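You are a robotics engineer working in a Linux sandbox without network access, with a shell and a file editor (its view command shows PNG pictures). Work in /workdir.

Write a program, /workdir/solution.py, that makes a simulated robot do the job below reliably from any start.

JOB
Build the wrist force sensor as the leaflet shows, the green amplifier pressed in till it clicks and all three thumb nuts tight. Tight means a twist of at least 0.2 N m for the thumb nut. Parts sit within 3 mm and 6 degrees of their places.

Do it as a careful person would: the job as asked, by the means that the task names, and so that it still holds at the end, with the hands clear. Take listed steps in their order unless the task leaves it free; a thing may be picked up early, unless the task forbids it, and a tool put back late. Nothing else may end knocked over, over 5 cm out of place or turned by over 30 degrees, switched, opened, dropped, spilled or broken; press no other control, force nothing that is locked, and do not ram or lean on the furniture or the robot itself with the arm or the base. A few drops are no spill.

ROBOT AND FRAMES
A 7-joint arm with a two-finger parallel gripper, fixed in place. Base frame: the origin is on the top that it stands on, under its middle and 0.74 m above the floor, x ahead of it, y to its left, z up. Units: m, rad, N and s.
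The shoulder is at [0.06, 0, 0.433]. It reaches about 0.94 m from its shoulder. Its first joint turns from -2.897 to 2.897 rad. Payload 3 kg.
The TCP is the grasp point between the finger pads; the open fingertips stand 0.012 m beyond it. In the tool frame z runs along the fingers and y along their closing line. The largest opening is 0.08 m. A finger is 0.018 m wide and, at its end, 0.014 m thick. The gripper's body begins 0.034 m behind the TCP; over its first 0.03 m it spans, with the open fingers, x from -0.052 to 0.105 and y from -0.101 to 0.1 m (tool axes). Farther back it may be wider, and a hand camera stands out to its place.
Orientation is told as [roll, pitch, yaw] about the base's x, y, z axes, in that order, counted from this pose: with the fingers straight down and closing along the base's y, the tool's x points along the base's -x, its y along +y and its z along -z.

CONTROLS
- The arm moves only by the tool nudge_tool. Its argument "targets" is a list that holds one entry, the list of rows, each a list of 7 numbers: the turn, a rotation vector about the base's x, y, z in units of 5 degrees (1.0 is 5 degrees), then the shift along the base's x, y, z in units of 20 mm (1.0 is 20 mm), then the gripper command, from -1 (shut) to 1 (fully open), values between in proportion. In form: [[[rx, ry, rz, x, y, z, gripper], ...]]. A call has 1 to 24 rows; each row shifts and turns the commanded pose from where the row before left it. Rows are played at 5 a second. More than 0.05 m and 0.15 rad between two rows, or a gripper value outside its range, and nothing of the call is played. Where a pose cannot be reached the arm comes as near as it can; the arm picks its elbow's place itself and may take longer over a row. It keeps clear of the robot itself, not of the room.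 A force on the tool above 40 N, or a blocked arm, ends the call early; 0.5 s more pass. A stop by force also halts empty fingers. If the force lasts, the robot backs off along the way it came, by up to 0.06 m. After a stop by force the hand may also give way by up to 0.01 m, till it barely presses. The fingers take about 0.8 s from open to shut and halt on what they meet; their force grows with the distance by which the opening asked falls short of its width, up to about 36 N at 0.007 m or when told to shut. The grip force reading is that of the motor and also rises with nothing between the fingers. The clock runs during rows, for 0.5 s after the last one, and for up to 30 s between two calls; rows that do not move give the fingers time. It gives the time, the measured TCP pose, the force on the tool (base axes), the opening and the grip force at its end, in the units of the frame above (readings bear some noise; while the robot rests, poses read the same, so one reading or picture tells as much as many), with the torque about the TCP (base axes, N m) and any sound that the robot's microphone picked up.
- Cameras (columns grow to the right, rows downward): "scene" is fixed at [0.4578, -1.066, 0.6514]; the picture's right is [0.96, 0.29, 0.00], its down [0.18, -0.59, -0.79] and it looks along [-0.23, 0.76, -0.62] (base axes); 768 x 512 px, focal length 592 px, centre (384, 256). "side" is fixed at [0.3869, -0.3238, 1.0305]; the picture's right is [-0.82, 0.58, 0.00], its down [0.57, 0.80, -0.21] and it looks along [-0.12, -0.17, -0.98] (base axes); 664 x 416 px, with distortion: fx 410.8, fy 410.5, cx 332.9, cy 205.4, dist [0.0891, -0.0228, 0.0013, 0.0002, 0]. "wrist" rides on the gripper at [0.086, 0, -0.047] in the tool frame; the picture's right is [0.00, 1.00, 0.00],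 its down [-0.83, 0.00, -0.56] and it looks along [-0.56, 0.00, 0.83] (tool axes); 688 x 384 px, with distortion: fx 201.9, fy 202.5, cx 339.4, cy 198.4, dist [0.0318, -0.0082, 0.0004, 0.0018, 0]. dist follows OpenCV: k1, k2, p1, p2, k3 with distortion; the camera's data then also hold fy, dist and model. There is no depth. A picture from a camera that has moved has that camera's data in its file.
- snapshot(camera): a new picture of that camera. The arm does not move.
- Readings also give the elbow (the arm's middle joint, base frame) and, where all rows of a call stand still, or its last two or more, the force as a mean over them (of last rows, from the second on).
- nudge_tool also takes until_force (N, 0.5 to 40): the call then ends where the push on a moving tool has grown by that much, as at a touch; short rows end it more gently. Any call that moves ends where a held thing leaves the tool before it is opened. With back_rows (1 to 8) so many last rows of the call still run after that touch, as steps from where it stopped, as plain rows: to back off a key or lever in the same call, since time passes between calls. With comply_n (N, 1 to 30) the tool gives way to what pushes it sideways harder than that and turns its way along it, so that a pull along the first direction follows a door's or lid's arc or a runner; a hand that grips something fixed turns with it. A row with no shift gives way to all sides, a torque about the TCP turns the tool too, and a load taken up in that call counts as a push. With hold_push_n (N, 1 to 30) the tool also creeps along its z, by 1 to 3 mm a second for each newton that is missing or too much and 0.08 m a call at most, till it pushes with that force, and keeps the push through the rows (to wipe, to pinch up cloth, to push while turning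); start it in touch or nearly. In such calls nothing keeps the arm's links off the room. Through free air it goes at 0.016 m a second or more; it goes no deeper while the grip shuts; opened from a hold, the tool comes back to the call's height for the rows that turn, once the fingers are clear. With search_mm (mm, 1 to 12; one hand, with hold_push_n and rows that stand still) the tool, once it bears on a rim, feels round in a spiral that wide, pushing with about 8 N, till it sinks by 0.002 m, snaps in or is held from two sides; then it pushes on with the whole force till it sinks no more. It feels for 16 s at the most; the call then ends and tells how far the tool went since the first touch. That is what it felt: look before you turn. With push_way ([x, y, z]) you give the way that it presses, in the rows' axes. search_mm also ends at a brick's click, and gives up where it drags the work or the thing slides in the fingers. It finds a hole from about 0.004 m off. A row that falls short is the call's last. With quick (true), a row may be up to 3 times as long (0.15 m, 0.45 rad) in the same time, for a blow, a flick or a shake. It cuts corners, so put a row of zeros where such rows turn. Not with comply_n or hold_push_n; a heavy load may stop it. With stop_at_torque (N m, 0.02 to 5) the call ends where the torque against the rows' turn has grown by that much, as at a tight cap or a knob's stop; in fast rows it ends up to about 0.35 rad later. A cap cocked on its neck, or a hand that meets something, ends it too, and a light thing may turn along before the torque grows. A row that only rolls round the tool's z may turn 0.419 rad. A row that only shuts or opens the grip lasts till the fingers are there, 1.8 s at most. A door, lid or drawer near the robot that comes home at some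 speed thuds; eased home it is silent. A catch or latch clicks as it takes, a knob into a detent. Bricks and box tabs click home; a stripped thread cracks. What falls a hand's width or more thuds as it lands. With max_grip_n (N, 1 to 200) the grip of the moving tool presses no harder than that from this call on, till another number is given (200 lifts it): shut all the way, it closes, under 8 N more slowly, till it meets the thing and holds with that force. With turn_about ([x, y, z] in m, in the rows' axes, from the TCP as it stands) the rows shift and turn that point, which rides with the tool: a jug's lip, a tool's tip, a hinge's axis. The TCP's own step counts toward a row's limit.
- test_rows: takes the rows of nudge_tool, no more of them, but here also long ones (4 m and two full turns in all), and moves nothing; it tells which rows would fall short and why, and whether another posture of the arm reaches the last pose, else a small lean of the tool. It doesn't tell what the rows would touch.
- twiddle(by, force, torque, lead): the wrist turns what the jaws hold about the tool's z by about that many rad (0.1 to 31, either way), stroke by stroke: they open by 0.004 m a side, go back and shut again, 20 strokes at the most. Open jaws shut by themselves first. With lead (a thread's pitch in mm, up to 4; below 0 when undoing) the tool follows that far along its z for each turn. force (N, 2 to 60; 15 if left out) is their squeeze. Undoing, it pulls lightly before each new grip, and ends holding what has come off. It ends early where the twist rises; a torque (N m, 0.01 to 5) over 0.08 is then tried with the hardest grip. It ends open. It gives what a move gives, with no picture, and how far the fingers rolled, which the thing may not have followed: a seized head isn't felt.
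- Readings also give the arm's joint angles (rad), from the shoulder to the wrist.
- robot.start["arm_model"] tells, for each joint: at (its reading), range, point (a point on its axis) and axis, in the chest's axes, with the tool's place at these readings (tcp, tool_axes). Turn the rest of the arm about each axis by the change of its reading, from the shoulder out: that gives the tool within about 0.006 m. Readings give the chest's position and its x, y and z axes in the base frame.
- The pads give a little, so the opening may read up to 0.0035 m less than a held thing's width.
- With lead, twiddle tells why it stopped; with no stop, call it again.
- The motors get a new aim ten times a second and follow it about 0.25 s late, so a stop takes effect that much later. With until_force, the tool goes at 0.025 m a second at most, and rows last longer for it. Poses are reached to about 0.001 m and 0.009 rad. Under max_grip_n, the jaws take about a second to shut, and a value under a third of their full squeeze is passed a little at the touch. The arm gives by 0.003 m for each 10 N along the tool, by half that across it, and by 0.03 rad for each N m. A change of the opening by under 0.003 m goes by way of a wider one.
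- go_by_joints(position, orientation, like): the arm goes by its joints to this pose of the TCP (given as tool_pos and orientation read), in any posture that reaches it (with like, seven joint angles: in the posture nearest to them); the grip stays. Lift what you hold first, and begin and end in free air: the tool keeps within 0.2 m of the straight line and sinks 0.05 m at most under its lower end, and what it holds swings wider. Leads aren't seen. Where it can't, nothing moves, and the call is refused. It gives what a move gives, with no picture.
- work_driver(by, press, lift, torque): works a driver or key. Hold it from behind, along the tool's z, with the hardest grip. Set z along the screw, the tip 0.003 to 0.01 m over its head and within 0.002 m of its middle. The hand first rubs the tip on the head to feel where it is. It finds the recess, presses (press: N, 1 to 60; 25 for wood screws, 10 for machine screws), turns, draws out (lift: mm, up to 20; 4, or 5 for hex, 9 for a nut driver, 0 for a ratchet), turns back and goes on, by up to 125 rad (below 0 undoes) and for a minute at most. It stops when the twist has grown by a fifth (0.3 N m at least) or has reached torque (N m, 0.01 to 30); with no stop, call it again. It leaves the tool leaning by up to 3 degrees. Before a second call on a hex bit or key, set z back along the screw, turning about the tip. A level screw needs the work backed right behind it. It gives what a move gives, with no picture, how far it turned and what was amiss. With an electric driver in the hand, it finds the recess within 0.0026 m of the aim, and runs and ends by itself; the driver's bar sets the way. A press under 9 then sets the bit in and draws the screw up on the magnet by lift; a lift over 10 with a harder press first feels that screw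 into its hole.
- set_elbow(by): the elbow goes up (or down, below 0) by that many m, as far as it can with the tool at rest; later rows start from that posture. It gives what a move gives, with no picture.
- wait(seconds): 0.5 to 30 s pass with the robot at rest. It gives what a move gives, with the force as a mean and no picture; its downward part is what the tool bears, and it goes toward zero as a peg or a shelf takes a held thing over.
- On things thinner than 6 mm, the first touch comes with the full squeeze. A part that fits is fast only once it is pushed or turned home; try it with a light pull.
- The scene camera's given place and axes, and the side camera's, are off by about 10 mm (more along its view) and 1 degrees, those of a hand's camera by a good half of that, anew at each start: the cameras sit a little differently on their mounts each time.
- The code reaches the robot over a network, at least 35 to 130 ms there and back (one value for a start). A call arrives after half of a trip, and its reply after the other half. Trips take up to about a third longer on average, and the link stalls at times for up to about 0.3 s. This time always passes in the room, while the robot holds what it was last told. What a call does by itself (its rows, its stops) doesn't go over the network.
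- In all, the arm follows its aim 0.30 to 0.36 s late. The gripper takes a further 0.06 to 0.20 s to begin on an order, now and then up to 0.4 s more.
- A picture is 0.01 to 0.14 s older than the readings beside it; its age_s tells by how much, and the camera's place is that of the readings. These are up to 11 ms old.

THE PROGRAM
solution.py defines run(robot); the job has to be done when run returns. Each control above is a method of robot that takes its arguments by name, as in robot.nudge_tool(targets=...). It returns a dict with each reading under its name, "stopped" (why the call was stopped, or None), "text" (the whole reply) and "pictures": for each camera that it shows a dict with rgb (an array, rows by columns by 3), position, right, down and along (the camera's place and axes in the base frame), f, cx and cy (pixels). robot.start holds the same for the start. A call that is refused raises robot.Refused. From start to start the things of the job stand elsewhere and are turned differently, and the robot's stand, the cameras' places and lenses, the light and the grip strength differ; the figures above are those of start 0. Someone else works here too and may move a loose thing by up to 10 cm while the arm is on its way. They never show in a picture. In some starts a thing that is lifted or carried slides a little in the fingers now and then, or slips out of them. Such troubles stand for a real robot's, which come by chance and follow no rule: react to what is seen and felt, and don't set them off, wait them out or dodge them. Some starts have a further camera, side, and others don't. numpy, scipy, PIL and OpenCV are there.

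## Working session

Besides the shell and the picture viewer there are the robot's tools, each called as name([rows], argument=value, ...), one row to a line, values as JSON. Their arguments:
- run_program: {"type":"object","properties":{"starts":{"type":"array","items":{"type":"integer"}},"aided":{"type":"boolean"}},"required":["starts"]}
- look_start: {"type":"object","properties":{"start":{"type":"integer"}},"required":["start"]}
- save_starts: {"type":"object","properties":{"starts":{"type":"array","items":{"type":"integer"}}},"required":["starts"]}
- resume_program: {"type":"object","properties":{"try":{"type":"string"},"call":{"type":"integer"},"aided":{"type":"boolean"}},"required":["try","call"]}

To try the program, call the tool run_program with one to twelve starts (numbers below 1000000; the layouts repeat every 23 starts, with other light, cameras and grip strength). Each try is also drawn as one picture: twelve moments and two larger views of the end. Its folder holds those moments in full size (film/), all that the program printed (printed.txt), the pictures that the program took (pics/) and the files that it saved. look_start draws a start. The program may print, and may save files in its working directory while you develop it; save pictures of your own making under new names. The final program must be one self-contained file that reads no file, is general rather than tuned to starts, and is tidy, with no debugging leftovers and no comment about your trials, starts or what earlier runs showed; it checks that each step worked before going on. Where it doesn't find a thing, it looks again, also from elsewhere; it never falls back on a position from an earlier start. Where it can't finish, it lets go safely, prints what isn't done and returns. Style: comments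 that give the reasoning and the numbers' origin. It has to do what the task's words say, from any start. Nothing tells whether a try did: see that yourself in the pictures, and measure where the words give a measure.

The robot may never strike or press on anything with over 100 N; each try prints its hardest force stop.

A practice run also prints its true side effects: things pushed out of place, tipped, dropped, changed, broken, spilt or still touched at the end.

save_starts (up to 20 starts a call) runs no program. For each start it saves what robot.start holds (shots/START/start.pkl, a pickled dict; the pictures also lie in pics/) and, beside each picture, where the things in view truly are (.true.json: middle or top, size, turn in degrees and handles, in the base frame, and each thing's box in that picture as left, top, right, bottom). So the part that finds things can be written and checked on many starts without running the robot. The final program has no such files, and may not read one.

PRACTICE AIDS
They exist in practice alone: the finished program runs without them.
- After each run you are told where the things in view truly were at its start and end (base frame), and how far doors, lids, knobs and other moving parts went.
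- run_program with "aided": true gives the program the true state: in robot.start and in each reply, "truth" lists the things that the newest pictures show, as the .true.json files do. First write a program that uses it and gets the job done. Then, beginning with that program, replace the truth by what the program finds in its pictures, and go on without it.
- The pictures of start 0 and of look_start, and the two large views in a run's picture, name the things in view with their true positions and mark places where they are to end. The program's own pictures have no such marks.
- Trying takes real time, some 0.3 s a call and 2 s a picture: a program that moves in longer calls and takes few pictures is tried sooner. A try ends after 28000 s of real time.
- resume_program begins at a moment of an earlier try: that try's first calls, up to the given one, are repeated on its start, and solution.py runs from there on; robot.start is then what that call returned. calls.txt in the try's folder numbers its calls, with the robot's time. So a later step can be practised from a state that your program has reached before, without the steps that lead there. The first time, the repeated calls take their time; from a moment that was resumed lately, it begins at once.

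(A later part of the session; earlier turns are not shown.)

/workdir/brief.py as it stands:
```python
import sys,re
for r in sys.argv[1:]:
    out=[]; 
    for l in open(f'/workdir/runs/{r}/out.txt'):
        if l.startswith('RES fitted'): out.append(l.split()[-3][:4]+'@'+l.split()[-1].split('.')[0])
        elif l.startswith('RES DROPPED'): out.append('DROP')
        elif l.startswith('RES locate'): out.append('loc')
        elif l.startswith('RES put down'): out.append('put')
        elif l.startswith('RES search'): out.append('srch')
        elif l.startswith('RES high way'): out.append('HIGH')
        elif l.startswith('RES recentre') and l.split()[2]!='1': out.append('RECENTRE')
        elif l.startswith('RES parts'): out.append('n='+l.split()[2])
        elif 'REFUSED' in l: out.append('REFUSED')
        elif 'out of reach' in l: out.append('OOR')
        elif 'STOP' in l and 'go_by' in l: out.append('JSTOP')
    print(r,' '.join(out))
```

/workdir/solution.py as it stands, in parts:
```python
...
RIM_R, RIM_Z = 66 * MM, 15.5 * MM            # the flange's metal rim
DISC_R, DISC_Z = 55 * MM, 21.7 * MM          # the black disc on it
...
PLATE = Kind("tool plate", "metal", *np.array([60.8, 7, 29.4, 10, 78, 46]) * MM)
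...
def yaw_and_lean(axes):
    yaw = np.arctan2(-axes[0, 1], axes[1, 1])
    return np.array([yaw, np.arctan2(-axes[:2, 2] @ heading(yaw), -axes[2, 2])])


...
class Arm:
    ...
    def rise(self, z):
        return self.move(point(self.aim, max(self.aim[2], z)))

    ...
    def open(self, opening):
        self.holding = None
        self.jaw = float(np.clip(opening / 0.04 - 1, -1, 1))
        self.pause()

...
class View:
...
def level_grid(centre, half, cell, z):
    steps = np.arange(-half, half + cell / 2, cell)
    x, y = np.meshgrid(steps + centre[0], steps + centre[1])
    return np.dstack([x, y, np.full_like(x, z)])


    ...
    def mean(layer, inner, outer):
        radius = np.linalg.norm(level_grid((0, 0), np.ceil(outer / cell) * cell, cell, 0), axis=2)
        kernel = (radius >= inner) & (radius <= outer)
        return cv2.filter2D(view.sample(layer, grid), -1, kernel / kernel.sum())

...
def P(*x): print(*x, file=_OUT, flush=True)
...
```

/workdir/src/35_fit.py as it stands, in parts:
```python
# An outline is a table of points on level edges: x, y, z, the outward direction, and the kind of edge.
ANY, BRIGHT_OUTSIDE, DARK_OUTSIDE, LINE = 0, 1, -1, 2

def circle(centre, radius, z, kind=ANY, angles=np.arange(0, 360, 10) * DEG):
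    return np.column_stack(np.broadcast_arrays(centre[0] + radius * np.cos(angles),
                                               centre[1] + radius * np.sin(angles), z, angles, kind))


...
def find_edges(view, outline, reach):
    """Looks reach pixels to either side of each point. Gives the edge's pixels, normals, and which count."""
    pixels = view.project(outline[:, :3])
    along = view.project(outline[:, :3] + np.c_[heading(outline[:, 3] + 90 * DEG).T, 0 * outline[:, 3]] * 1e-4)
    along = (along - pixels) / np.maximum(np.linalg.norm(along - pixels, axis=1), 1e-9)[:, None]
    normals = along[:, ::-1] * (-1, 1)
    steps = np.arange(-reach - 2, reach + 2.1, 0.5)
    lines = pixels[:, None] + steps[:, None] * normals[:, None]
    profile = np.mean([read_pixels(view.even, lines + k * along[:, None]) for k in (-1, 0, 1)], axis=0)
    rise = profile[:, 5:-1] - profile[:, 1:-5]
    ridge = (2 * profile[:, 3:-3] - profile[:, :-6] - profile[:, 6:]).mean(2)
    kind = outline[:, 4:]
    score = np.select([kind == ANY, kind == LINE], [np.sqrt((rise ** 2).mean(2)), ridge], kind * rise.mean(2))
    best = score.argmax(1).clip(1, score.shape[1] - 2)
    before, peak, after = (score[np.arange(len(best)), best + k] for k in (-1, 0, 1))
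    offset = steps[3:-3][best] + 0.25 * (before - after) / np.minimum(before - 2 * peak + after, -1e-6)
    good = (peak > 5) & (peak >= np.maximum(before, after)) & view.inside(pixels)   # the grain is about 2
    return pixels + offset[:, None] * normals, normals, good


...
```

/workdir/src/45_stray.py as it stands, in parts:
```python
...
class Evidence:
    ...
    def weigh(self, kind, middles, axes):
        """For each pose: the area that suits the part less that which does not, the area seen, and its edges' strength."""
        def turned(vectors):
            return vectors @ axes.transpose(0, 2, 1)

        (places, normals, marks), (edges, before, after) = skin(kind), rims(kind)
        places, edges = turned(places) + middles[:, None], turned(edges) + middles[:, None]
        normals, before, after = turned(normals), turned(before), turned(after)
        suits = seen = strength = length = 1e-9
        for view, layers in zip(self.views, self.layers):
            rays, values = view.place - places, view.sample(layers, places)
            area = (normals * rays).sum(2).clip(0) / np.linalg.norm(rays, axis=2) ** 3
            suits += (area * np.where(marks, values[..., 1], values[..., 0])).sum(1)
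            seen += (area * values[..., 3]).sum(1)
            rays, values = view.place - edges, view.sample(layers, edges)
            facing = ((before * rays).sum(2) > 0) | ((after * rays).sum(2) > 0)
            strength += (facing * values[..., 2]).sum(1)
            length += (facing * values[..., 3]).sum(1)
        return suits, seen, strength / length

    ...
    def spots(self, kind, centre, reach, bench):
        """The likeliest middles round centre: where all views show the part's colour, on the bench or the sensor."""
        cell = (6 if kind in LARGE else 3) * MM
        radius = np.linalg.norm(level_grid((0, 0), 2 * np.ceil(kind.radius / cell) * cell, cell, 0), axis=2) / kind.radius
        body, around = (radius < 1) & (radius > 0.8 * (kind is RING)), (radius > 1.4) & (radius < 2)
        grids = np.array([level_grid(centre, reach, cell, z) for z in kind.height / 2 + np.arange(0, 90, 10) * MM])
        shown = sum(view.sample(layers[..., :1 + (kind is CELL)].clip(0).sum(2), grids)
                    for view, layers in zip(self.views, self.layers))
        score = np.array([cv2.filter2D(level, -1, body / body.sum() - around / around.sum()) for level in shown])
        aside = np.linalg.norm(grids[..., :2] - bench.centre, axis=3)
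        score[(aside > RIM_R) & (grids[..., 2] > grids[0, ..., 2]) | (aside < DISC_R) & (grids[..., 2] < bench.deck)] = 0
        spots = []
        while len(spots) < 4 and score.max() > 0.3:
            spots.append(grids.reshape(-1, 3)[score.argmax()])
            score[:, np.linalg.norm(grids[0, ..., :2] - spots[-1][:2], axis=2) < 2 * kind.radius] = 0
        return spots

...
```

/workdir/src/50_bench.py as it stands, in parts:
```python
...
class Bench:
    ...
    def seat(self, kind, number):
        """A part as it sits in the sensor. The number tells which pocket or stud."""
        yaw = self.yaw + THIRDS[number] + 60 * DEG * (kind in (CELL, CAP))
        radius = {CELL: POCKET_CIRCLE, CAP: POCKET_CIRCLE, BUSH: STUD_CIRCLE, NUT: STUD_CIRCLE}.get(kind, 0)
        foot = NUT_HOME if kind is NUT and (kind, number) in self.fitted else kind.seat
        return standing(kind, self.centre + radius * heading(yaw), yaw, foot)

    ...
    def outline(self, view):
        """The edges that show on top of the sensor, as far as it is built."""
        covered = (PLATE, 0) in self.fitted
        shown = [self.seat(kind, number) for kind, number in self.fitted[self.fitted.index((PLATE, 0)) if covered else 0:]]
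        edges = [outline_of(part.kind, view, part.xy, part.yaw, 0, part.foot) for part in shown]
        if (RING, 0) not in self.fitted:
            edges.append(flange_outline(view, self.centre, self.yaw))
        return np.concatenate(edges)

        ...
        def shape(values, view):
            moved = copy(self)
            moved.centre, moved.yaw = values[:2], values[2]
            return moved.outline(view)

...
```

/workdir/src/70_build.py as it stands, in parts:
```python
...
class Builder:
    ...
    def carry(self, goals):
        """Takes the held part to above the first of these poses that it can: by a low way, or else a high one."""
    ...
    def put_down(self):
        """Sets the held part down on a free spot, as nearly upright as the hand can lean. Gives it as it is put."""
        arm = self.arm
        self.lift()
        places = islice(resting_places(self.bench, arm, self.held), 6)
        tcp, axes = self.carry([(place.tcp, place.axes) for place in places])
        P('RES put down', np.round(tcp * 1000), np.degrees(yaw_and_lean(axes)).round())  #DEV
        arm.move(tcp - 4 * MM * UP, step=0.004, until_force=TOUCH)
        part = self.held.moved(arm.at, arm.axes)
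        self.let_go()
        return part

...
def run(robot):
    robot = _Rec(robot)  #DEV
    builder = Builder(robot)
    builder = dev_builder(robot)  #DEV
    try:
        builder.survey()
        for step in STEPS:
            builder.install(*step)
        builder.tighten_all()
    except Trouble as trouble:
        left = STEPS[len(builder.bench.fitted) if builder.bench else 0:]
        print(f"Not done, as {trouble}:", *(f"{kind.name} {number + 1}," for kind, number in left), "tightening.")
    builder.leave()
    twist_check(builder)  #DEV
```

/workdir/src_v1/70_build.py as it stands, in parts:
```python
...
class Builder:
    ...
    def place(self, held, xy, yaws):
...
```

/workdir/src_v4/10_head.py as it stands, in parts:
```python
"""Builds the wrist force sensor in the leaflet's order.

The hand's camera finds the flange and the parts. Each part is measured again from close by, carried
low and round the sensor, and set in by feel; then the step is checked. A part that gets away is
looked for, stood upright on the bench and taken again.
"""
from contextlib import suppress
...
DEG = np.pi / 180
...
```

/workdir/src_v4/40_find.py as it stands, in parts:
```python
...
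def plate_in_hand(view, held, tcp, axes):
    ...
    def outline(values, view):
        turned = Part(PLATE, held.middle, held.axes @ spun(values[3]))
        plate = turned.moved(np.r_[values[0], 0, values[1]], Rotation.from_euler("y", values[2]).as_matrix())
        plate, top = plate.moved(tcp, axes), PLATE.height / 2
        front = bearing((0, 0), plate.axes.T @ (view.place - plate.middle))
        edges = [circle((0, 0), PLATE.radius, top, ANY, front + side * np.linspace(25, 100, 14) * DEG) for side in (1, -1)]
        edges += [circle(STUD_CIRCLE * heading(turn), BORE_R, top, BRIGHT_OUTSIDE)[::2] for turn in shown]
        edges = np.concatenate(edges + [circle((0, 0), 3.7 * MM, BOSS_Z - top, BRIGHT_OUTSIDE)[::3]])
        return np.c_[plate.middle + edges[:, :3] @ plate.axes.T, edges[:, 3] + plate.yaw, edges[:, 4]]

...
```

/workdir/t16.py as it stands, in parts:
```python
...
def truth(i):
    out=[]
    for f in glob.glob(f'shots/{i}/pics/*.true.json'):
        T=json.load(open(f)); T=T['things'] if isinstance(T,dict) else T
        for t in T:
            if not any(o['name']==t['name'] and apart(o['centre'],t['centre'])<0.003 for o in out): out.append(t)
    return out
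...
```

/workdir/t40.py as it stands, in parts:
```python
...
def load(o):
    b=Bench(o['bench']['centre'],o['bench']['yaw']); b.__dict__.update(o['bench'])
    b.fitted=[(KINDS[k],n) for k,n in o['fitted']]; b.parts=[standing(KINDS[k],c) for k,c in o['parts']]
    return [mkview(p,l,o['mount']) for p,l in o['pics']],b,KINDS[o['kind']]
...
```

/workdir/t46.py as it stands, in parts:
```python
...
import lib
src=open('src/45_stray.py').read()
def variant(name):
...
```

```bash
cd /workdir; python brief.py 027_start20 027_start19 027_start7 027_start89 027_start112 027_start111; cat runs/027_*/printed.txt; grep -n "RES" runs/027_start20/out.txt | sed -n '/step thumb nut 0/,$p' | cut -c1-170 | grep -v twist | head -90
```

```text
027_start20 n=15 ampl@81 cell@110 cell@150 cell@182 srch cap@231 cap@268 REFUSED REFUSED cap@325 ring@361 plat@400 bush@436 RECENTRE bush@492 bush@536 DROP RECENTRE loc nut@754 DROP RECENTRE loc RECENTRE nut@993 DROP loc REFUSED DROP RECENTRE loc RECENTRE nut@1313 RECENTRE RECENTRE RECENTRE RECENTRE RECENTRE RECENTRE
027_start19 n=14 ampl@76 cell@109 DROP RECENTRE loc put loc cell@295 DROP loc HIGH put loc cell@458 DROP loc loc REFUSED REFUSED REFUSED put loc cap@641 cap@678 loc loc loc put cap@811 ring@848 plat@882 REFUSED srch RECENTRE bush@945 bush@986 put bush@1059 DROP loc put nut@1305 nut@1459 DROP loc put nut@1721
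027_start7 n=15 ampl@82 DROP loc cell@164 cell@198 cell@246 cap@283 cap@316 REFUSED cap@367 ring@400 DROP loc RECENTRE plat@509 bush@556 put bush@624 srch bush@682 nut@837 DROP RECENTRE loc nut@1052 DROP RECENTRE loc nut@1274
027_start89 n=15 ampl@86 cell@114 srch cell@163 cell@195 cap@228 cap@272 REFUSED REFUSED cap@328 ring@360 srch RECENTRE plat@425 bush@467 bush@503 bush@536 HIGH put RECENTRE loc nut@794 nut@957 REFUSED RECENTRE nut@1129 RECENTRE RECENTRE RECENTRE RECENTRE RECENTRE RECENTRE RECENTRE
027_start112 n=15 ampl@83 cell@115 cell@152 cell@183 cap@213 cap@250 REFUSED REFUSED cap@306 srch ring@345 RECENTRE plat@399 RECENTRE bush@455 bush@501 srch bush@538 nut@686 nut@846 REFUSED nut@999
027_start111 n=15 ampl@78 cell@114 cell@148 srch cell@194 cap@224 cap@265 put cap@328 ring@365 plat@399 REFUSED bush@442 bush@476 loc loc REFUSED bush@614 nut@776 nut@939 nut@1068
416:RES ---- step thumb nut 0 notcaught
417:RES plan thumb nut [ 208.9 -250.3    8. ] 0 [60.  0.] 0.036 0.41 [-1.   0.2  0.   2.8  0.   0.1 -2.1]
427:RES grip thumb nut 25.0 26.0 13.9
429:RES way (17, [53, 53, 53, 53, 53, 53, 53, 53, 53, 53, 68, 86, 96, 101, 101, 101, 101])
435:RES down thumb nut [ 0.23  0.34 -0.21] [ 1.5 -3.8 -3.6] True
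439:RES pull 1.5 0.0 [ 5.18  0.7  -3.68]
441:RES inject notcaught True
446:RES DROPPED thumb nut [ 277. -395.   95.] 575.4
461:RES recentre 4 [ 0.19  0.47 -0.2 ] 0.39 0.42
475:RES locate thumb nut [(' nut', [276.7, -394.1, 83.4], 0, 0.79), (' nut', [212.4, -336.9, 12.8], 86, -0.27), (' nut', [217.2, -453.1, 12.8], 86, -0.12), (' nut', [268.
476:RES truth [0.277, -0.395, 0.083] tilt 0 yaw 112.0 found [ 0.2767 -0.3941  0.0834] 0
477:RES plan thumb nut [ 276.7 -394.1   83.4] 0 [60.  0.] 0.036 0.41 [-1.1  0.4 -0.   2.5  0.   0.2 -2.1]
484:RES grip thumb nut 25.2 26.0 13.9
488:RES pull 1.5 0.0 [ 2.63 -0.74 -0.04]
490:RES pull 2.5 0.0 [ 3.2  -1.03 -3.03]
547:RES nut top 0.1 [0.2 0.7 0.6]
552:RES shows thumb nut 0.51
553:RES recentre 1 [-0.45  0.93 -0.47] 0.44 0.51
554:RES fitted thumb nut 0 754.5
555:RES ---- step thumb nut 1 notcaught
556:RES plan thumb nut [  35.7 -384.6    8. ] 0 [165.   0.] 0.036 0.58 [-1.6  0.3  0.   2.7  0.   0.1  1.8]
568:RES grip thumb nut 25.0 26.0 13.9
570:RES way (41, [52, 52, 52, 52, 52, 52, 52, 52, 52, 52, 52, 52, 52, 52, 52, 52, 52, 52, 52, 52, 52, 52, 52, 52, 52, 52, 52, 52, 52, 52, 52, 52, 52, 52, 68, 86, 96, 100,
578:RES down thumb nut [-0.49 -0.37 -0.1 ] [ 0.  -1.2  2. ] True
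582:RES pull 1.5 0.0 [ 5.53 -2.21 -6.69]
584:RES inject notcaught True
589:RES DROPPED thumb nut [ 214. -357.   98.] 801.6
604:RES recentre 4 [-0.44  1.19  0.16] 0.43 0.46
618:RES locate thumb nut [(' nut', [213.0, -357.4, 83.3], 0, 0.79), (' nut', [174.9, -390.7, 12.8], 86, -0.2), (' nut', [217.0, -350.7, 76.1], 76, 0.21), (' nut', [196.7,
619:RES truth [0.213, -0.358, 0.083] tilt 0 yaw -2.0 found [ 0.213  -0.3574  0.0833] 0
620:RES plan thumb nut [ 213.  -357.4   83.3] 0 [60.  0.] 0.036 0.4 [-1.2  0.3  0.   2.7  0.   0.1 -2.2]
627:RES grip thumb nut 25.8 26.0 14.3
631:RES pull 1.5 0.0 [ 0.5  -3.04  0.  ]
633:RES pull 2.5 0.1 [ 0.51 -3.47 -3.18]
685:RES nut top 1.1 [0.5 0.  1.8]
690:RES shows thumb nut 0.78
691:RES recentre 1 [-0.83  1.9   0.29] 0.26 0.48
704:RES recentre 4 [-0.4   1.31  0.27] 0.43 0.47
705:RES fitted thumb nut 1 993.5
706:RES ---- step thumb nut 2 notcaught
707:RES plan thumb nut [  65.7 -263.7    8. ] 0 [45.  0.] 0.036 1.43 [-1.3  0.4 -0.4  2.6 -2.5 -0.2  0. ]
718:RES grip thumb nut 25.4 26.0 14.2
721:RES DROPPED thumb nut [  66. -262.   51.] 1033.3
739:RES locate thumb nut [(' nut', [67.6, -264.5, 8.0], 0, 0.98), (' nut', [182.6, -369.4, 16.9], 69, -0.38), (' nut', [174.1, -387.6, 15.5], 79, -0.12), (' nut', [-6.7, 
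740:RES truth [0.068, -0.265, 0.008] tilt 0 yaw 90.0 found [ 0.0676 -0.2645  0.008 ] 0
741:RES plan thumb nut [  67.6 -264.5    8. ] 0 [46.  0.] 0.036 1.42 [-1.3  0.4 -0.4  2.6 -2.5 -0.2  0. ]
753:RES grip thumb nut 24.9 26.0 14.1
759:RES way (17, [59, 53, 53, 53, 53, 53, 53, 53, 53, 53, 53, 68, 86, 100, 100, 100, 100])
764:RES down thumb nut [-0.25  0.43 -0.6 ] [-1.  -0.9 -1.5] True
768:RES pull 1.5 0.0 [ 1.64  1.22 -4.94]
770:RES inject notcaught True
775:RES DROPPED thumb nut [ 213. -431.   95.] 1120.0
790:RES recentre 4 [-0.16  1.15  0.58] 0.38 0.4
804:RES locate thumb nut [(' nut', [213.8, -430.0, 82.7], 1, 0.83), (' nut', [214.7, -426.9, 79.2], 23, 0.52), (' nut', [197.4, -453.1, 52.8], 69, -0.2), (' nut', [172.1,
805:RES truth [0.214, -0.43, 0.083] tilt 0 yaw -110.0 found [ 0.2138 -0.43    0.0827] 0
806:RES plan thumb nut [ 213.8 -430.    82.7] 0 [60.  0.] 0.036 0.41 [-1.2  0.4 -0.   2.5  0.   0.2 -2.3]
813:RES grip thumb nut 25.0 26.0 13.8
817:RES pull 1.5 0.0 [-1.3  -2.79 -4.33]
869:RES nut top 0.6 [0.2 0.1 1.5]
874:RES shows thumb nut 0.55
875:RES recentre 1 [-0.87  1.39  0.43] 0.33 0.44
888:RES recentre 4 [-0.44  1.03  0.38] 0.44 0.46
889:RES fitted thumb nut 2 1313.1
905:RES recentre 1 [-0.97  1.16  0.33] 0.4 0.43
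906:RES tightened 0 0 1349.5 ([154.0, -72.0, -165.0], [([0.235, -0.394], 91.0)])
920:RES recentre 1 [-0.87  1.28  0.48] 0.17 0.38
933:RES recentre 4 [-0.48  1.3   0.39] 0.42 0.45
934:RES tightened 1 0 1387.4 ([156.0, -115.0, -165.0], [([0.235, -0.394], 91.0)])
952:RES recentre 1 [-0.74  1.37  0.56] 0.32 0.41
953:RES tightened 2 1 1432.9 ([156.0, -115.0, 104.0], [([0.235, -0.394], 91.0)])
969:RES recentre 1 [-0.5   1.86  0.52] 0.22 0.4
982:RES recentre 4 [-0.34  1.41  0.32] 0.4 0.44
983:RES tightened 0 0 1481.1 ([154.0, -115.0, 105.0], [([0.235, -0.394], 90.0)])
999:RES recentre 1 [-0.82  1.84  0.27] 0.33 0.43
1000:RES tightened 1 0 1521.2 ([155.0, -156.0, 105.0], [([0.235, -0.394], 90.0)])
1016:RES recentre 1 [-1.08  1.56  0.22] 0.13 0.43
1029:RES recentre 4 [-0.49  1.15  0.19] 0.38 0.43
1030:RES tightened 2 0 1564.7 ([154.0, -153.0, 85.0], [([0.235, -0.394], 90.0)])
1046:RES recentre 1 [-1.   1.5  0.2] 0.12 0.41
1059:RES recentre 4 [-0.46  1.01  0.26] 0.41 0.44
1060:RES tightened 0 0 1620.6 ([154.0, -152.0, 85.0], [([0.235, -0.394], 90.0)])
1076:RES recentre 1 [-1.08  1.61  0.34] 0.1 0.41
1089:RES recentre 4 [-0.66  1.21  0.41] 0.38 0.41
1090:RES tightened 1 0 1680.5 ([154.0, -167.0, 85.0], [([0.234, -0.394], 90.0)])
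1106:RES recentre 1 [-1.16  1.81  0.27] 0.11 0.42
1119:RES recentre 4 [-0.46  1.37  0.26] 0.38 0.43
1120:RES tightened 2 0 1737.5 ([154.0, -166.0, 77.0], [([0.234, -0.394], 90.0)])
```

```bash
cd /workdir; grep -n "STOP" runs/027_start20/out.txt | grep -v -i "torque\|push\|grown" | cut -c1-330 | head; echo; grep -n -i "40 N\|force stop\|too high" runs/027_start20/out.txt | cut -c1-400 | head -5; sed -n 440,447p runs/027_start20/out.txt | cut -c1-330; grep -n "RES" runs/027_start89/out.txt | sed -n '/fitted preload bush 2/,/fitted thumb nut 0/p' | cut -c1-200
```

```text
54: #47 nudge 75.5 (83) [235.4, -394.6, 42.3] [0.1, 0.0, -0.1] F [1.5, -2.7, -0.5] w 21.3 q [-1.2, 0.7, 0.0, 2.5, -0.1, 0.0, -1.1] STOP heard: snap
82: #67 nudge 105.1 (115) [254.3, -362.2, 46.3] [-0.1, 0.1, 59.9] F [-0.4, 0.0, 0.3] w 7.0 q [-1.1, 0.6, -0.0, 2.5, -0.2, -0.0, -2.0] STOP
112: #89 nudge 145.8 (160) [196.7, -395.1, 46.4] [0.0, 0.2, -179.9] F [0.1, -0.5, 0.7] w 6.8 q [-0.7, 0.7, -0.3, 2.4, 1.2, 0.2, 0.9] STOP
141: #110 nudge 177.1 (195) [254.2, -428.2, 46.6] [-0.1, -0.1, -59.8] F [-0.6, 0.6, 1.5] w 7.1 q [-1.1, 0.7, -0.0, 2.4, 0.1, 0.1, -0.1] STOP
168: #129 nudge 207.1 (226) [254.5, -362.0, 51.3] [0.1, 0.0, 60.1] F [-0.1, 0.4, 0.3] w 17.2 q [-1.1, 0.6, -0.0, 2.5, -0.3, -0.0, -1.8] STOP
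200: #152 nudge 262.6 (299) [196.0, -395.2, 48.9] [-0.3, 0.0, 0.0] F [0.1, 0.0, 0.4] w 16.9 q [-1.3, 0.6, -0.0, 2.5, -0.3, -0.0, -1.0] STOP
237: #181 nudge 320.4 (369) [254.8, -428.1, 48.6] [0.0, 0.0, -60.2] F [0.4, 0.2, 0.7] w 16.7 q [-1.2, 0.7, 0.0, 2.4, -0.2, 0.1, 0.1] STOP
268: #204 nudge 356.1 (411) [232.5, -451.8, 49.5] [0.0, 0.1, -1.8] F [-0.4, 0.0, 1.6] w 4.1 q [-1.2, 0.7, -0.0, 2.3, 0.0, 0.1, -1.2] STOP
303: #230 nudge 395.3 (456) [235.7, -395.1, 68.9] [0.1, -0.2, 0.7] F [-0.6, 1.0, -1.9] w 28.7 q [-1.2, 0.6, 0.0, 2.5, 0.0, 0.1, -1.2] STOP
333: #252 nudge 431.0 (501) [277.0, -394.1, 71.0] [-0.1, 0.1, -0.1] F [0.3, -0.6, 0.4] w 18.2 q [-1.1, 0.6, -0.0, 2.5, 0.0, 0.1, -1.1] STOP

45: #40 nudge 58.7 (66) [401.7, -359.6, 93.9] [0.0, 0.2, -0.1] F [-0.04, -0.07, -0.15] w 31.3 q [-0.8, 0.6, -0.0, 2.3, 0.0, 0.2, -0.8] 
676: #540 nudge 957.7 (1302) [213.9, -358.9, 85.6] [0.1, 0.1, 35.8] F [1.1, -0.3, 0.9] w 30.9 q [-1.1, 0.5, -0.0, 2.6, 0.4, 0.0, -2.1] 
719: #575 nudge 1030.9 (1397) [66.1, -264.5, 28.1] [0.0, -0.1, 44.9] F [0.4, -0.6, 2.2] w 26.6 q [-1.8, 0.7, 0.1, 2.5, -2.5, 0.1, -0.1] STOP stopped in row 5: the force on the tool passed its limit at 40 N (the readings are from after the stop); the commanded pose is now the measured one
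910: #740 nudge 1358.1 (1947) [212.7, -358.3, 84.0] [0.2, 0.0, 59.2] F [-3.45, 2.15, 1.12] w 24.7 q [-1.2, 0.5, -0.0, 2.7, 0.0, 0.0, -2.2] 
1041: #840 nudge 1599.1 (2408) [276.3, -393.5, 83.3] [0.2, 0.1, -13.0] F [0.19, 0.2, 0.01] w 31.6 q [-0.8, 0.6, -0.1, 2.5, 0.5, 0.2, -1.2] 
 #332 nudge 571.3 (675) [277.5, -394.1, 92.7] [-0.1, 0.0, -142.9] F [5.3, 1.5, -0.5] w 25.0 q [-0.4, 0.6, -0.5, 2.4, 1.0, 0.4, 0.7] 
RES inject notcaught True
 #333 nudge 572.3 (678) [277.4, -394.2, 92.8] [-0.2, -0.1, -142.9] F [2.8, 1.3, -0.8] w 25.0 q [-0.4, 0.6, -0.5, 2.4, 1.0, 0.4, 0.7] STOP
 #334 nudge 573.3 (680) [277.4, -394.2, 93.0] [-0.2, -0.1, -142.9] F [3.0, 0.4, -0.8] w 25.0 q [-0.4, 0.6, -0.5, 2.4, 1.0, 0.4, 0.7] STOP
 #335 nudge 574.3 (683) [276.8, -394.8, 95.1] [-0.1, -0.1, -142.8] F [0.6, 2.1, 4.7] w 25.0 q [-0.4, 0.6, -0.5, 2.4, 1.0, 0.4, 0.7] STOP
 #336 nudge 575.4 (685) [276.7, -394.8, 95.2] [-0.2, -0.1, -142.8] F [3.5, 0.4, -1.4] w 25.0 q [-0.4, 0.6, -0.5, 2.4, 1.0, 0.4, 0.7] STOP
RES DROPPED thumb nut [ 277. -395.   95.] 575.4
 #337 nudge 576.9 (687) [274.9, -395.0, 94.8] [-0.2, -0.1, -143.3] F [0.65, 0.28, -0.36] w 32.2 q [-0.4, 0.6, -0.5, 2.4, 1.0, 0.4, 0.7] 
412:RES fitted preload bush 2 536.5
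413:RES plan thumb nut [ 209.6 -252.4    8. ] 0 [60.  0.] 0.036 0.41 [-1.   0.2 -0.   2.8 -0.   0.1 -2.1]
423:RES grip thumb nut 25.0 26.0 13.7
425:RES way (18, [53, 53, 53, 53, 53, 53, 53, 53, 53, 53, 53, 68, 86, 96, 101, 101, 101, 101])
434:RES down thumb nut [ 0.72 -0.05  0.  ] [ 1.2 -1.3 -3.3] True
438:RES pull 1.5 2.8 [-0.29  0.   -0.39]
441:RES way None
442:RES way None
443:RES way None
444:RES way None
445:RES way None
446:RES way None
447:RES high way
450:RES put down [ 363. -259.   17.] [-144.    0.]
467:RES recentre 4 [0.75 0.1  0.5 ] 0.46 0.47
487:RES locate thumb nut [(' nut', [362.6, -260.0, 8.0], 0, 0.94), (' nut', [441.3, -253.5, 12.4], 52, -0.35), (' nut', [500.5, -247.2, 12.0], 46, -0.5), (' nut', [465.2, -163.6, 12.0], 49, 0.11)]
488:RES truth [0.362, -0.26, 0.008] tilt 0 yaw 111.0 found [ 0.3626 -0.26    0.008 ] 0
489:RES plan thumb nut [ 362.6 -260.     8. ] 0 [432.   0.] 0.036 0.41 [-0.7  0.3 -0.   2.7 -0.   0.1 -2. ]
500:RES grip thumb nut 25.3 26.0 12.8
502:RES way (14, [53, 53, 53, 53, 53, 53, 53, 68, 86, 96, 101, 101, 101, 101])
508:RES down thumb nut [ 0.49 -0.47 -0.2 ] [-0.1 -1.1 -2.6] True
512:RES pull 1.5 0.0 [ 3.06 -0.76 -8.86]
574:RES nut top 0.4 [0.4 0.2 1.2]
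579:RES shows thumb nut 0.52
580:RES recentre 1 [0.85 0.73 0.65] 0.46 0.5
581:RES fitted thumb nut 0 794.8
```

```bash
cd /workdir; sed -n 707,724p runs/027_start20/out.txt | cut -c1-330; echo; sed -n 741,760p runs/027_start20/out.txt | cut -c1-250; echo; sed -n 434,441p runs/027_start89/out.txt | cut -c1-250; sed -n 426,434p runs/027_start89/out.txt | cut -c1-250
```

```text
RES plan thumb nut [  65.7 -263.7    8. ] 0 [45.  0.] 0.036 1.43 [-1.3  0.4 -0.4  2.6 -2.5 -0.2  0. ]
 #565 nudge 1010.8 (1377) [272.2, -378.3, 135.4] [-0.1, -0.1, 113.7] F [0.07, 0.0, 0.06] w 35.9 q [-1.1, 0.4, -0.0, 2.6, 0.0, 0.2, -3.1] 
 #566 go_by 1012.6 (1378) [67.7, -349.8, 135.0] [0.1, 0.1, 53.0] F [0.3, 0.2, 0.1] w 35.9 q [-1.6, 0.2, 0.0, 2.8, -0.0, 0.1, -2.4] 
 #567 go_by 1016.7 (1381) [66.2, -263.3, 134.8] [0.1, 0.0, 44.9] F [-0.4, 0.4, -0.6] w 35.9 q [-1.3, 0.4, -0.4, 2.6, -2.5, -0.2, -0.0] 
 #568 nudge 1017.9 (1382) [66.3, -262.7, 95.0] [0.2, 0.1, 44.9] F [-0.9, -0.4, 0.5] w 35.9 q [-1.6, 0.5, -0.2, 2.6, -2.4, -0.1, -0.1] 
 #569 wait 1018.9 (1383) [66.3, -262.8, 95.0] [0.1, 0.0, 44.9] F [-0.12, -0.03, -0.04] w 35.9 q [-1.6, 0.5, -0.1, 2.6, -2.4, -0.1, -0.1] 
 #570 snap wrist
 #571 nudge 1022.9 (1389) [66.3, -262.8, 95.0] [0.1, 0.0, 44.9] F [-0.21, -0.02, 0.14] w 35.9 q [-1.6, 0.5, -0.1, 2.6, -2.4, -0.1, -0.1] 
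 #572 nudge 1023.8 (1390) [66.3, -262.8, 95.0] [0.1, 0.0, 44.9] F [-0.2, 0.4, -0.9] w 35.9 q [-1.6, 0.5, -0.1, 2.6, -2.4, -0.1, -0.1] 
 #573 nudge 1027.8 (1393) [66.9, -264.8, 17.1] [0.1, 0.0, 44.9] F [0.1, -1.0, -0.7] w 35.9 q [-1.8, 0.7, 0.1, 2.5, -2.5, 0.1, -0.1] 
 #574 nudge 1029.5 (1395) [66.8, -264.7, 17.0] [0.1, 0.0, 44.9] F [0.0, 0.08, 0.28] w 25.4 q [-1.8, 0.7, 0.1, 2.5, -2.5, 0.1, -0.1] 
RES grip thumb nut 25.4 26.0 14.2
 #575 nudge 1030.9 (1397) [66.1, -264.5, 28.1] [0.0, -0.1, 44.9] F [0.4, -0.6, 2.2] w 26.6 q [-1.8, 0.7, 0.1, 2.5, -2.5, 0.1, -0.1] STOP stopped in row 5: the force on the tool passed its limit at 40 N (the readings are from after the stop); the commanded pose is now the measured one
 #576 nudge 1033.3 (1399) [66.3, -262.3, 51.3] [-0.1, -0.1, 44.9] F [-1.5, 0.2, 0.8] w 0.0 q [-1.8, 0.6, 0.0, 2.6, -2.5, 0.0, -0.1] 
RES DROPPED thumb nut [  66. -262.   51.] 1033.3
 #577 nudge 1034.7 (1400) [66.3, -262.3, 51.2] [-0.1, -0.1, 44.9] F [0.19, -0.07, 0.07] w 7.9 q [-1.8, 0.6, 0.0, 2.6, -2.5, 0.0, -0.1] 
 #578 nudge 1037.0 (1402) [67.3, -261.9, 158.4] [-0.1, -0.1, 44.9] F [-0.1, 0.7, 0.0] w 7.9 q [-1.1, 0.3, -0.6, 2.7, -2.5, -0.3, 0.0] 
 #579 go_by 1041.3 (1404) [69.3, -349.7, 158.2] [0.1, 0.2, 52.4] F [0.4, -0.2, 0.1] w 7.9 q [-1.6, 0.1, 0.0, 2.9, -0.0, 0.1, -2.4] 

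RES plan thumb nut [  67.6 -264.5    8. ] 0 [46.  0.] 0.036 1.42 [-1.3  0.4 -0.4  2.6 -2.5 -0.2  0. ]
 #594 nudge 1074.4 (1440) [122.4, -344.1, 105.1] [0.1, 0.0, 91.7] F [-0.23, -0.16, 0.1] w 35.8 q [-1.4, 0.4, -0.0, 2.8, -0.1, -0.0, -3.0] 
 #595 nudge 1075.5 (1441) [122.9, -344.9, 133.6] [0.1, 0.0, 91.7] F [0.7, 0.2, -1.0] w 35.8 q [-1.4, 0.2, 0.0, 2.8, -0.1, 0.1, -2.9] 
 #596 go_by 1077.2 (1443) [70.3, -350.2, 134.9] [0.0, 0.0, 53.4] F [-0.1, 0.0, 0.4] w 35.8 q [-1.5, 0.2, 0.0, 2.8, -0.0, 0.1, -2.5] 
 #597 go_by 1081.4 (1446) [68.0, -264.5, 134.9] [-0.2, 0.0, 45.6] F [0.1, -0.7, -0.4] w 35.8 q [-1.3, 0.4, -0.4, 2.6, -2.4, -0.2, -0.1] 
 #598 nudge 1082.5 (1448) [67.4, -265.2, 94.7] [0.1, 0.0, 45.6] F [-0.2, 0.4, -1.1] w 35.8 q [-1.6, 0.5, -0.2, 2.6, -2.4, -0.1, -0.2] 
 #599 wait 1083.6 (1448) [67.5, -265.3, 94.9] [0.0, 0.0, 45.6] F [0.22, -0.18, -0.18] w 35.8 q [-1.6, 0.5, -0.1, 2.6, -2.4, -0.1, -0.2] 
 #600 snap wrist
 #601 nudge 1086.7 (1454) [67.5, -265.3, 94.8] [0.0, 0.0, 45.6] F [-0.1, 0.05, 0.25] w 35.8 q [-1.6, 0.5, -0.1, 2.6, -2.4, -0.1, -0.2] 
 #602 nudge 1087.6 (1455) [67.5, -265.3, 94.8] [0.0, 0.0, 45.1] F [0.8, -0.6, 0.7] w 35.8 q [-1.6, 0.5, -0.1, 2.6, -2.4, -0.1, -0.2] 
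 #603 nudge 1091.6 (1458) [68.0, -264.9, 16.7] [0.0, 0.0, 45.1] F [0.6, 0.1, -0.6] w 35.8 q [-1.8, 0.7, 0.1, 2.5, -2.5, 0.1, -0.1] 
 #604 nudge 1093.3 (1460) [68.0, -264.9, 16.5] [0.0, 0.0, 45.1] F [-0.16, 0.04, 0.09] w 24.9 q [-1.8, 0.7, 0.1, 2.5, -2.5, 0.1, -0.1] 
RES grip thumb nut 24.9 26.0 14.1
 #605 nudge 1095.6 (1464) [67.2, -265.6, 52.1] [0.0, 0.0, 45.1] F [0.7, -0.5, -0.2] w 24.9 q [-1.8, 0.6, 0.0, 2.5, -2.5, 0.0, -0.1] 
 #606 nudge 1096.6 (1465) [67.5, -265.6, 59.4] [0.0, 0.0, 45.2] F [0.0, -0.2, -0.5] w 24.9 q [-1.8, 0.6, 0.0, 2.6, -2.4, -0.0, -0.1] 
 #607 go_by_joints REFUSED it found no way there; nothing moved
 #608 go_by 1099.3 (1470) [132.1, -321.5, 63.3] [-1.7, -4.5, 51.1] F [-0.1, 0.3, 0.2] w 24.9 q [-1.6, 0.6, -0.0, 2.6, -1.2, -0.1, -1.3] 
 #609 go_by 1101.8 (1475) [70.3, -350.1, 59.1] [0.1, 0.2, 57.7] F [0.7, 0.4, 0.3] w 24.9 q [-1.5, 0.6, -0.0, 2.7, -0.1, -0.1, -2.4] 
RES way (17, [59, 53, 53, 53, 53, 53, 53, 53, 53, 53, 53, 68, 86, 100, 100, 100, 100])
 #610 nudge 1105.8 (1482) [214.3, -430.0, 101.6] [-0.1, 0.2, 56.1] F [0.9, 0.0, -0.2] w 24.9 q [-1.2, 0.5, -0.0, 2.5, 0.0, 0.2, -2.2] 

RES down thumb nut [ 0.72 -0.05  0.  ] [ 1.2 -1.3 -3.3] True
 #340 nudge 569.8 (651) [276.9, -394.0, 94.0] [0.0, 0.4, 64.7] F [0.84, -1.88, -1.75] w 25.0 q [-1.1, 0.5, 0.0, 2.5, -0.0, 0.1, -2.2] 
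 #341 nudge 572.5 (658) [276.8, -394.0, 94.2] [0.2, 0.1, -144.0] F [3.6, -2.7, -0.4] w 25.0 q [-0.4, 0.6, -0.5, 2.4, 1.1, 0.3, 0.7] 
 #342 nudge 574.4 (662) [276.9, -393.6, 97.0] [0.0, 0.1, -143.6] F [-0.29, 0.0, -0.39] w 25.0 q [-0.4, 0.6, -0.5, 2.4, 1.0, 0.4, 0.7] 
RES pull 1.5 2.8 [-0.29  0.   -0.39]
 #343 nudge 575.4 (665) [276.8, -393.7, 94.5] [0.1, 0.0, -143.6] F [0.0, -0.8, -0.5] w 25.0 q [-0.4, 0.6, -0.5, 2.4, 1.0, 0.4, 0.7] 
 #344 nudge 577.7 (669) [276.4, -394.5, 130.1] [0.0, 0.0, -143.6] F [0.3, -0.4, 0.6] w 25.0 q [-0.3, 0.5, -0.6, 2.5, 0.9, 0.4, 0.8] 
RES way None
 #332 nudge 557.7 (634) [210.1, -252.7, 53.4] [0.0, 0.0, 59.9] F [0.5, 0.5, -0.3] w 25.0 q [-1.0, 0.6, -0.0, 2.9, -0.1, -0.3, -2.0] 
 #333 nudge 561.6 (639) [277.1, -394.7, 101.8] [0.3, 0.0, 64.7] F [-0.3, 0.1, -0.5] w 25.0 q [-1.1, 0.5, 0.0, 2.5, -0.0, 0.2, -2.2] 
 #334 nudge 562.5 (640) [277.2, -394.6, 100.8] [0.3, 0.0, 64.7] F [-0.2, 1.1, -1.4] w 25.0 q [-1.1, 0.5, 0.0, 2.5, -0.0, 0.2, -2.2] 
 #335 nudge 563.6 (642) [275.7, -394.1, 100.1] [0.3, 0.0, 64.7] F [-0.9, -0.2, -0.6] w 25.0 q [-1.1, 0.5, 0.0, 2.5, -0.0, 0.2, -2.2] 
 #336 nudge 564.7 (643) [275.7, -394.1, 100.1] [0.3, 0.0, 64.7] F [0.7, -0.5, -0.7] w 25.0 q [-1.1, 0.5, 0.0, 2.5, -0.0, 0.2, -2.2] 
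 #337 nudge 565.9 (645) [276.0, -395.0, 100.1] [0.3, 0.0, 64.7] F [0.1, 0.0, -0.5] w 25.0 q [-1.1, 0.5, 0.0, 2.5, -0.0, 0.2, -2.2] 
 #338 nudge 567.0 (646) [276.3, -393.8, 100.0] [0.3, 0.0, 64.7] F [0.3, -0.8, -0.9] w 25.0 q [-1.1, 0.5, 0.0, 2.5, -0.0, 0.2, -2.2] 
 #339 nudge 568.7 (649) [276.9, -394.3, 92.9] [0.0, 0.3, 64.7] F [1.2, -1.3, -3.3] w 25.0 q [-1.1, 0.5, 0.0, 2.5, -0.0, 0.1, -2.2] STOP
RES down thumb nut [ 0.72 -0.05  0.  ] [ 1.2 -1.3 -3.3] True
```

```bash
cd /workdir; cat > final.sh <<'E'
cd /workdir; cat src/*.py | grep -v '#DEV$' > solution.py; python -m py_compile solution.py
python - <<'P'
import ast,re,collections
s=open('/workdir/solution.py').read(); t=ast.parse(s)
for i,l in enumerate(s.split('\n'),1):
    if len(l)>120 or l!=l.rstrip(): print('line',i,len(l),l[:60])
use=collections.Counter()
for n in ast.walk(t):
    if isinstance(n,ast.Name) and isinstance(n.ctx,ast.Load): use[n.id]+=1
    if isinstance(n,ast.Attribute) and isinstance(n.ctx,ast.Load): use[n.attr]+=1
for n in ast.walk(t):
    names=[]
    if isinstance(n,(ast.FunctionDef,ast.ClassDef)): names=[n.name]
    if isinstance(n,ast.Name) and isinstance(n.ctx,ast.Store): names=[n.id]
    if isinstance(n,ast.Attribute) and isinstance(n.ctx,ast.Store): names=[n.attr]
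    if isinstance(n,(ast.Import,ast.ImportFrom)): names=[a.asname or a.name for a in n.names]
    for x in names:
        if not use[x] and x not in('_','__init__','run'): print('unused',x,n.lineno)
for f in ast.walk(t):
    if isinstance(f,ast.FunctionDef):
        loads={n.id for n in ast.walk(f) if isinstance(n,ast.Name) and isinstance(n.ctx,ast.Load)}
        for x in {n.id for n in ast.walk(f) if isinstance(n,ast.Name) and isinstance(n.ctx,ast.Store)}|{a.arg for a in f.args.args}:
            if x not in loads and x not in('_','self'): print('unused local',x,f.name)
print(len(s.split('\n')),'lines', re.findall(r'\bP\(|truth|open\(["\']|DEV',s))
P
E
sh final.sh
```

```text
line 817 123         edges = [circle((0, 0), PLATE.radius, top, ANY, fron
line 865 123         """For each pose: the area that suits the part less 
line 903 122         radius = np.linalg.norm(level_grid((0, 0), 2 * np.ce
line 910 121         score[(aside > RIM_R) & (grids[..., 2] > grids[0, ..
line 1058 123         shown = [self.seat(kind, number) for kind, number in
unused DARK_OUTSIDE 594
unused local axes put_down
1816 lines []
```

```bash
cd /workdir; cp -r src src_v5; python - <<'E'
def sub(p,old,new):
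    p='src/'+p; s=open(p).read(); assert s.count(old)==1,(p,old,s.count(old)); open(p,'w').write(s.replace(old,new))
sub('35_fit.py',"ANY, BRIGHT_OUTSIDE, DARK_OUTSIDE, LINE = 0, 1, -1, 2","ANY, BRIGHT_OUTSIDE, LINE = range(3)")
sub('35_fit.py',"ridge], kind * rise.mean(2))","ridge], rise.mean(2))")
sub('40_find.py',"""        edges = [circle((0, 0), PLATE.radius, top, ANY, front + side * np.linspace(25, 100, 14) * DEG) for side in (1, -1)]
""","""        flank = np.linspace(25, 100, 14) * DEG
        edges = [circle((0, 0), PLATE.radius, top, ANY, front + np.r_[flank, -flank])]
""")
sub('45_stray.py','''"""For each pose: the area that suits the part less that which does not, the area seen, and its edges' strength."""''',
 '''"""For each pose: the area that suits the part less that which does not, the area seen, and edge strength."""''')
sub('45_stray.py',"""        radius = np.linalg.norm(level_grid((0, 0), 2 * np.ceil(kind.radius / cell) * cell, cell, 0), axis=2) / kind.radius
""","""        half = 2 * np.ceil(kind.radius / cell) * cell
        radius = np.linalg.norm(level_grid((0, 0), half, cell, 0), axis=2) / kind.radius
""")
sub('45_stray.py',"""        aside = np.linalg.norm(grids[..., :2] - bench.centre, axis=3)
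        score[(aside > RIM_R) & (grids[..., 2] > grids[0, ..., 2]) | (aside < DISC_R) & (grids[..., 2] < bench.deck)] = 0
""","""        aside, z = np.linalg.norm(grids[..., :2] - bench.centre, axis=3), grids[..., 2]
        score[(aside > RIM_R) & (z > z[0]) | (aside < DISC_R) & (z < bench.deck)] = 0
""")
sub('50_bench.py',"""        covered = (PLATE, 0) in self.fitted
        shown = [self.seat(kind, number) for kind, number in self.fitted[self.fitted.index((PLATE, 0)) if covered else 0:]]
""","""        first = self.fitted.index((PLATE, 0)) if (PLATE, 0) in self.fitted else 0   # the plate covers all before it
        shown = [self.seat(*place) for place in self.fitted[first:]]
""")
sub('70_build.py',"""        tcp, axes = self.carry([(place.tcp, place.axes) for place in places])
        P('RES put down', np.round(tcp * 1000), np.degrees(yaw_and_lean(axes)).round())  #DEV
""","""        tcp, _ = self.carry([(place.tcp, place.axes) for place in places])
        P('RES put down', np.round(tcp * 1000), np.degrees(yaw_and_lean(_)).round())  #DEV
""")
sub('10_head.py','''"""Builds the wrist force sensor in the leaflet's order.

The hand's camera finds the flange and the parts. Each part is measured again from close by, carried
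low and round the sensor, and set in by feel; then the step is checked. A part that gets away is
looked for, stood upright on the bench and taken again.
"""''','''"""Builds the wrist force sensor in the leaflet's order: amplifier, cells, caps, ring, plate, bushes, nuts.

The cameras find the flange and the parts. Each part is measured again from close by, carried low and
round the sensor, and set in by feel; then the step is checked by depth and by sight, and the amplifier
by its click. A part that gets away is looked for, stood upright on the bench and taken again. At the
end the thumb nuts are tightened in turn, till the wrist reads the twist asked at all three.
"""''')
sub('70_build.py',"""    except Trouble as trouble:
        left""","""    except (Trouble, robot.Refused) as trouble:
        left""")
E
sh final.sh; sed -n '/^def run/,$p' solution.py
```

```text
1819 lines []
def run(robot):
    builder = Builder(robot)
    try:
        builder.survey()
        for step in STEPS:
            builder.install(*step)
        builder.tighten_all()
    except (Trouble, robot.Refused) as trouble:
        left = STEPS[len(builder.bench.fitted) if builder.bench else 0:]
        print(f"Not done, as {trouble}:", *(f"{kind.name} {number + 1}," for kind, number in left), "tightening.")
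    builder.leave()
```

```bash
cd /workdir; ls start0/pics v pics 2>/dev/null | head -60; ls runs/027_start112; cat start0/pics/000_scene.json | head -30
```

```text
pics:

start0/pics:
000_scene.json
000_scene.png
000_side.json
000_side.png
000_wrist.json
000_wrist.png

v:
a.png
b.png
c.png
cl.png
lay.png
sc.png
calls.pkl
calls.txt
film
film.png
out.txt
pics
printed.txt
solution.py
{"position": [0.4578, -1.066, 0.6514], "right": [0.9581, 0.2864, 0.0], "down": [0.1762, -0.5893, -0.7885], "along": [-0.2258, 0.7554, -0.6151], "f": 592.0, "cx": 384.0, "cy": 256.0, "age_s": 0.028}
```

View /workdir/runs/027_start112/film.png

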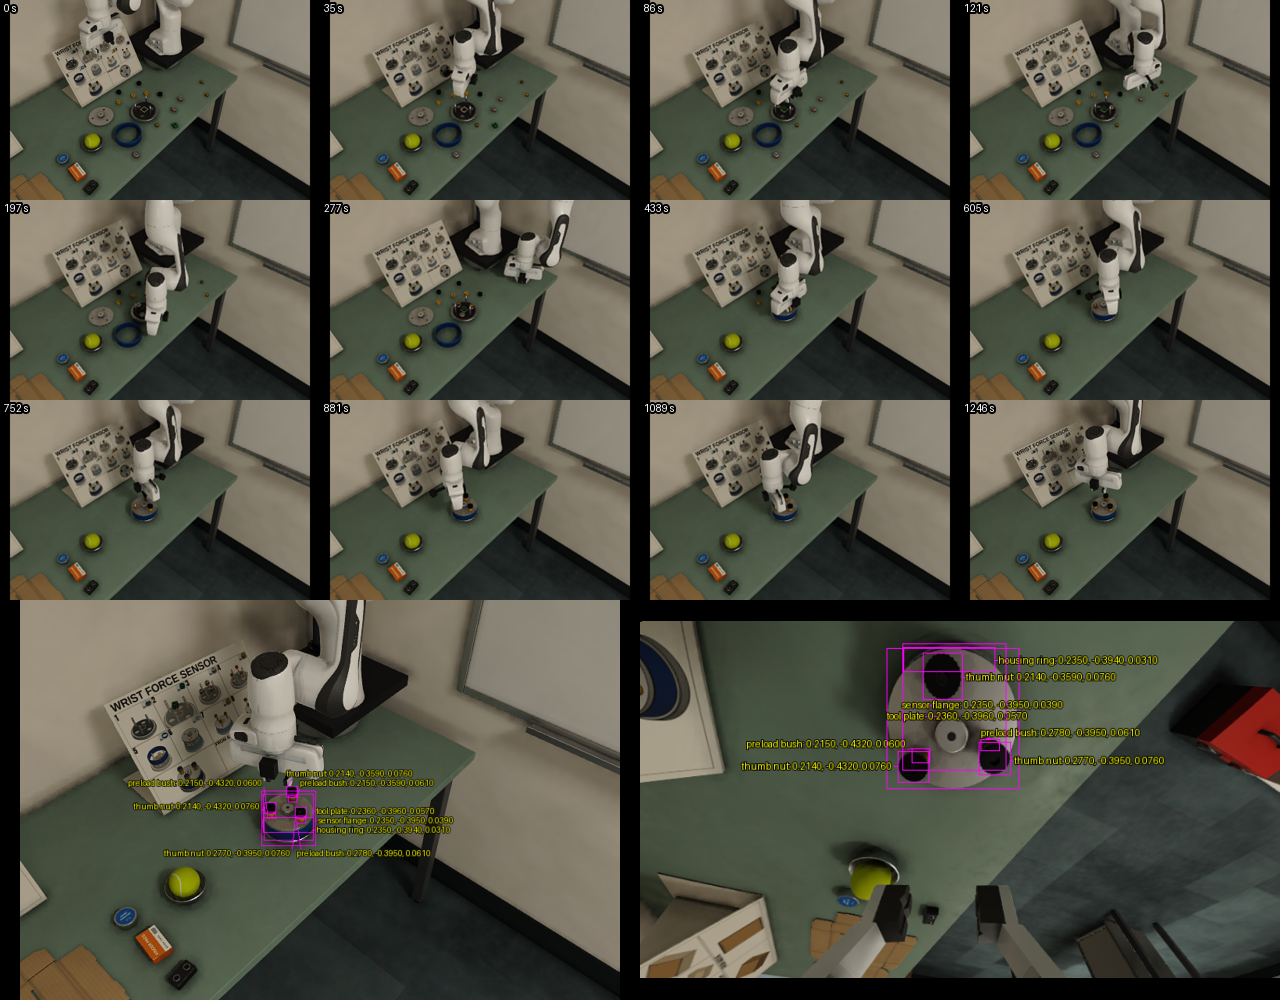

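```bash
cd /workdir; python - <<'E'
import cv2,glob,json,numpy as np
# rectify the leaflet from the scene pictures in which it shows largest
best=[]
for f in glob.glob('shots/*/pics/*scene.true.json')+glob.glob('shots/*/pics/*side.true.json')+glob.glob('shots/*/pics/*wrist.true.json'):
    T=json.load(open(f)); T=T['things'] if isinstance(T,dict) else T
    for t in T:
        if 'leaflet' in t['name']:
            b=t.get('box') or t.get('pixels') or [v for k,v in t.items() if 'box' in k][0]
            best.append(((b[2]-b[0])*(b[3]-b[1]),f,b))
best.sort(reverse=True)
for b in best[:8]: print(b)
ims=[]
for a,f,b in [x for x in best if 'scene' in x[1]][:2]:
    im=cv2.imread(f.replace('.true.json','.png'))[max(0,int(b[1])):int(b[3]),max(0,int(b[0])):int(b[2])]
    k=700/im.shape[0]; ims.append(cv2.resize(im,(int(im.shape[1]*k),700),interpolation=cv2.INTER_CUBIC))
cv2.imwrite('v_leaf.png',np.clip(np.hstack(ims)*1.3,0,255).astype(np.uint8))
E
```

```text
(146000, 'shots/1/pics/000_wrist.true.json', [-22, 0, 708, 200])
(132696, 'shots/6/pics/000_wrist.true.json', [-15, -6, 327, 382])
(111926, 'shots/19/pics/000_wrist.true.json', [-21, -6, 361, 287])
(109863, 'shots/9/pics/000_wrist.true.json', [391, -6, 704, 345])
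(102789, 'shots/5/pics/000_wrist.true.json', [-22, 0, 707, 141])
(89244, 'shots/5/pics/000_scene.true.json', [0, 90, 268, 423])
(88579, 'shots/9/pics/000_scene.true.json', [485, 4, 768, 317])
(82062, 'shots/19/pics/000_scene.true.json', [0, 0, 291, 282])
```

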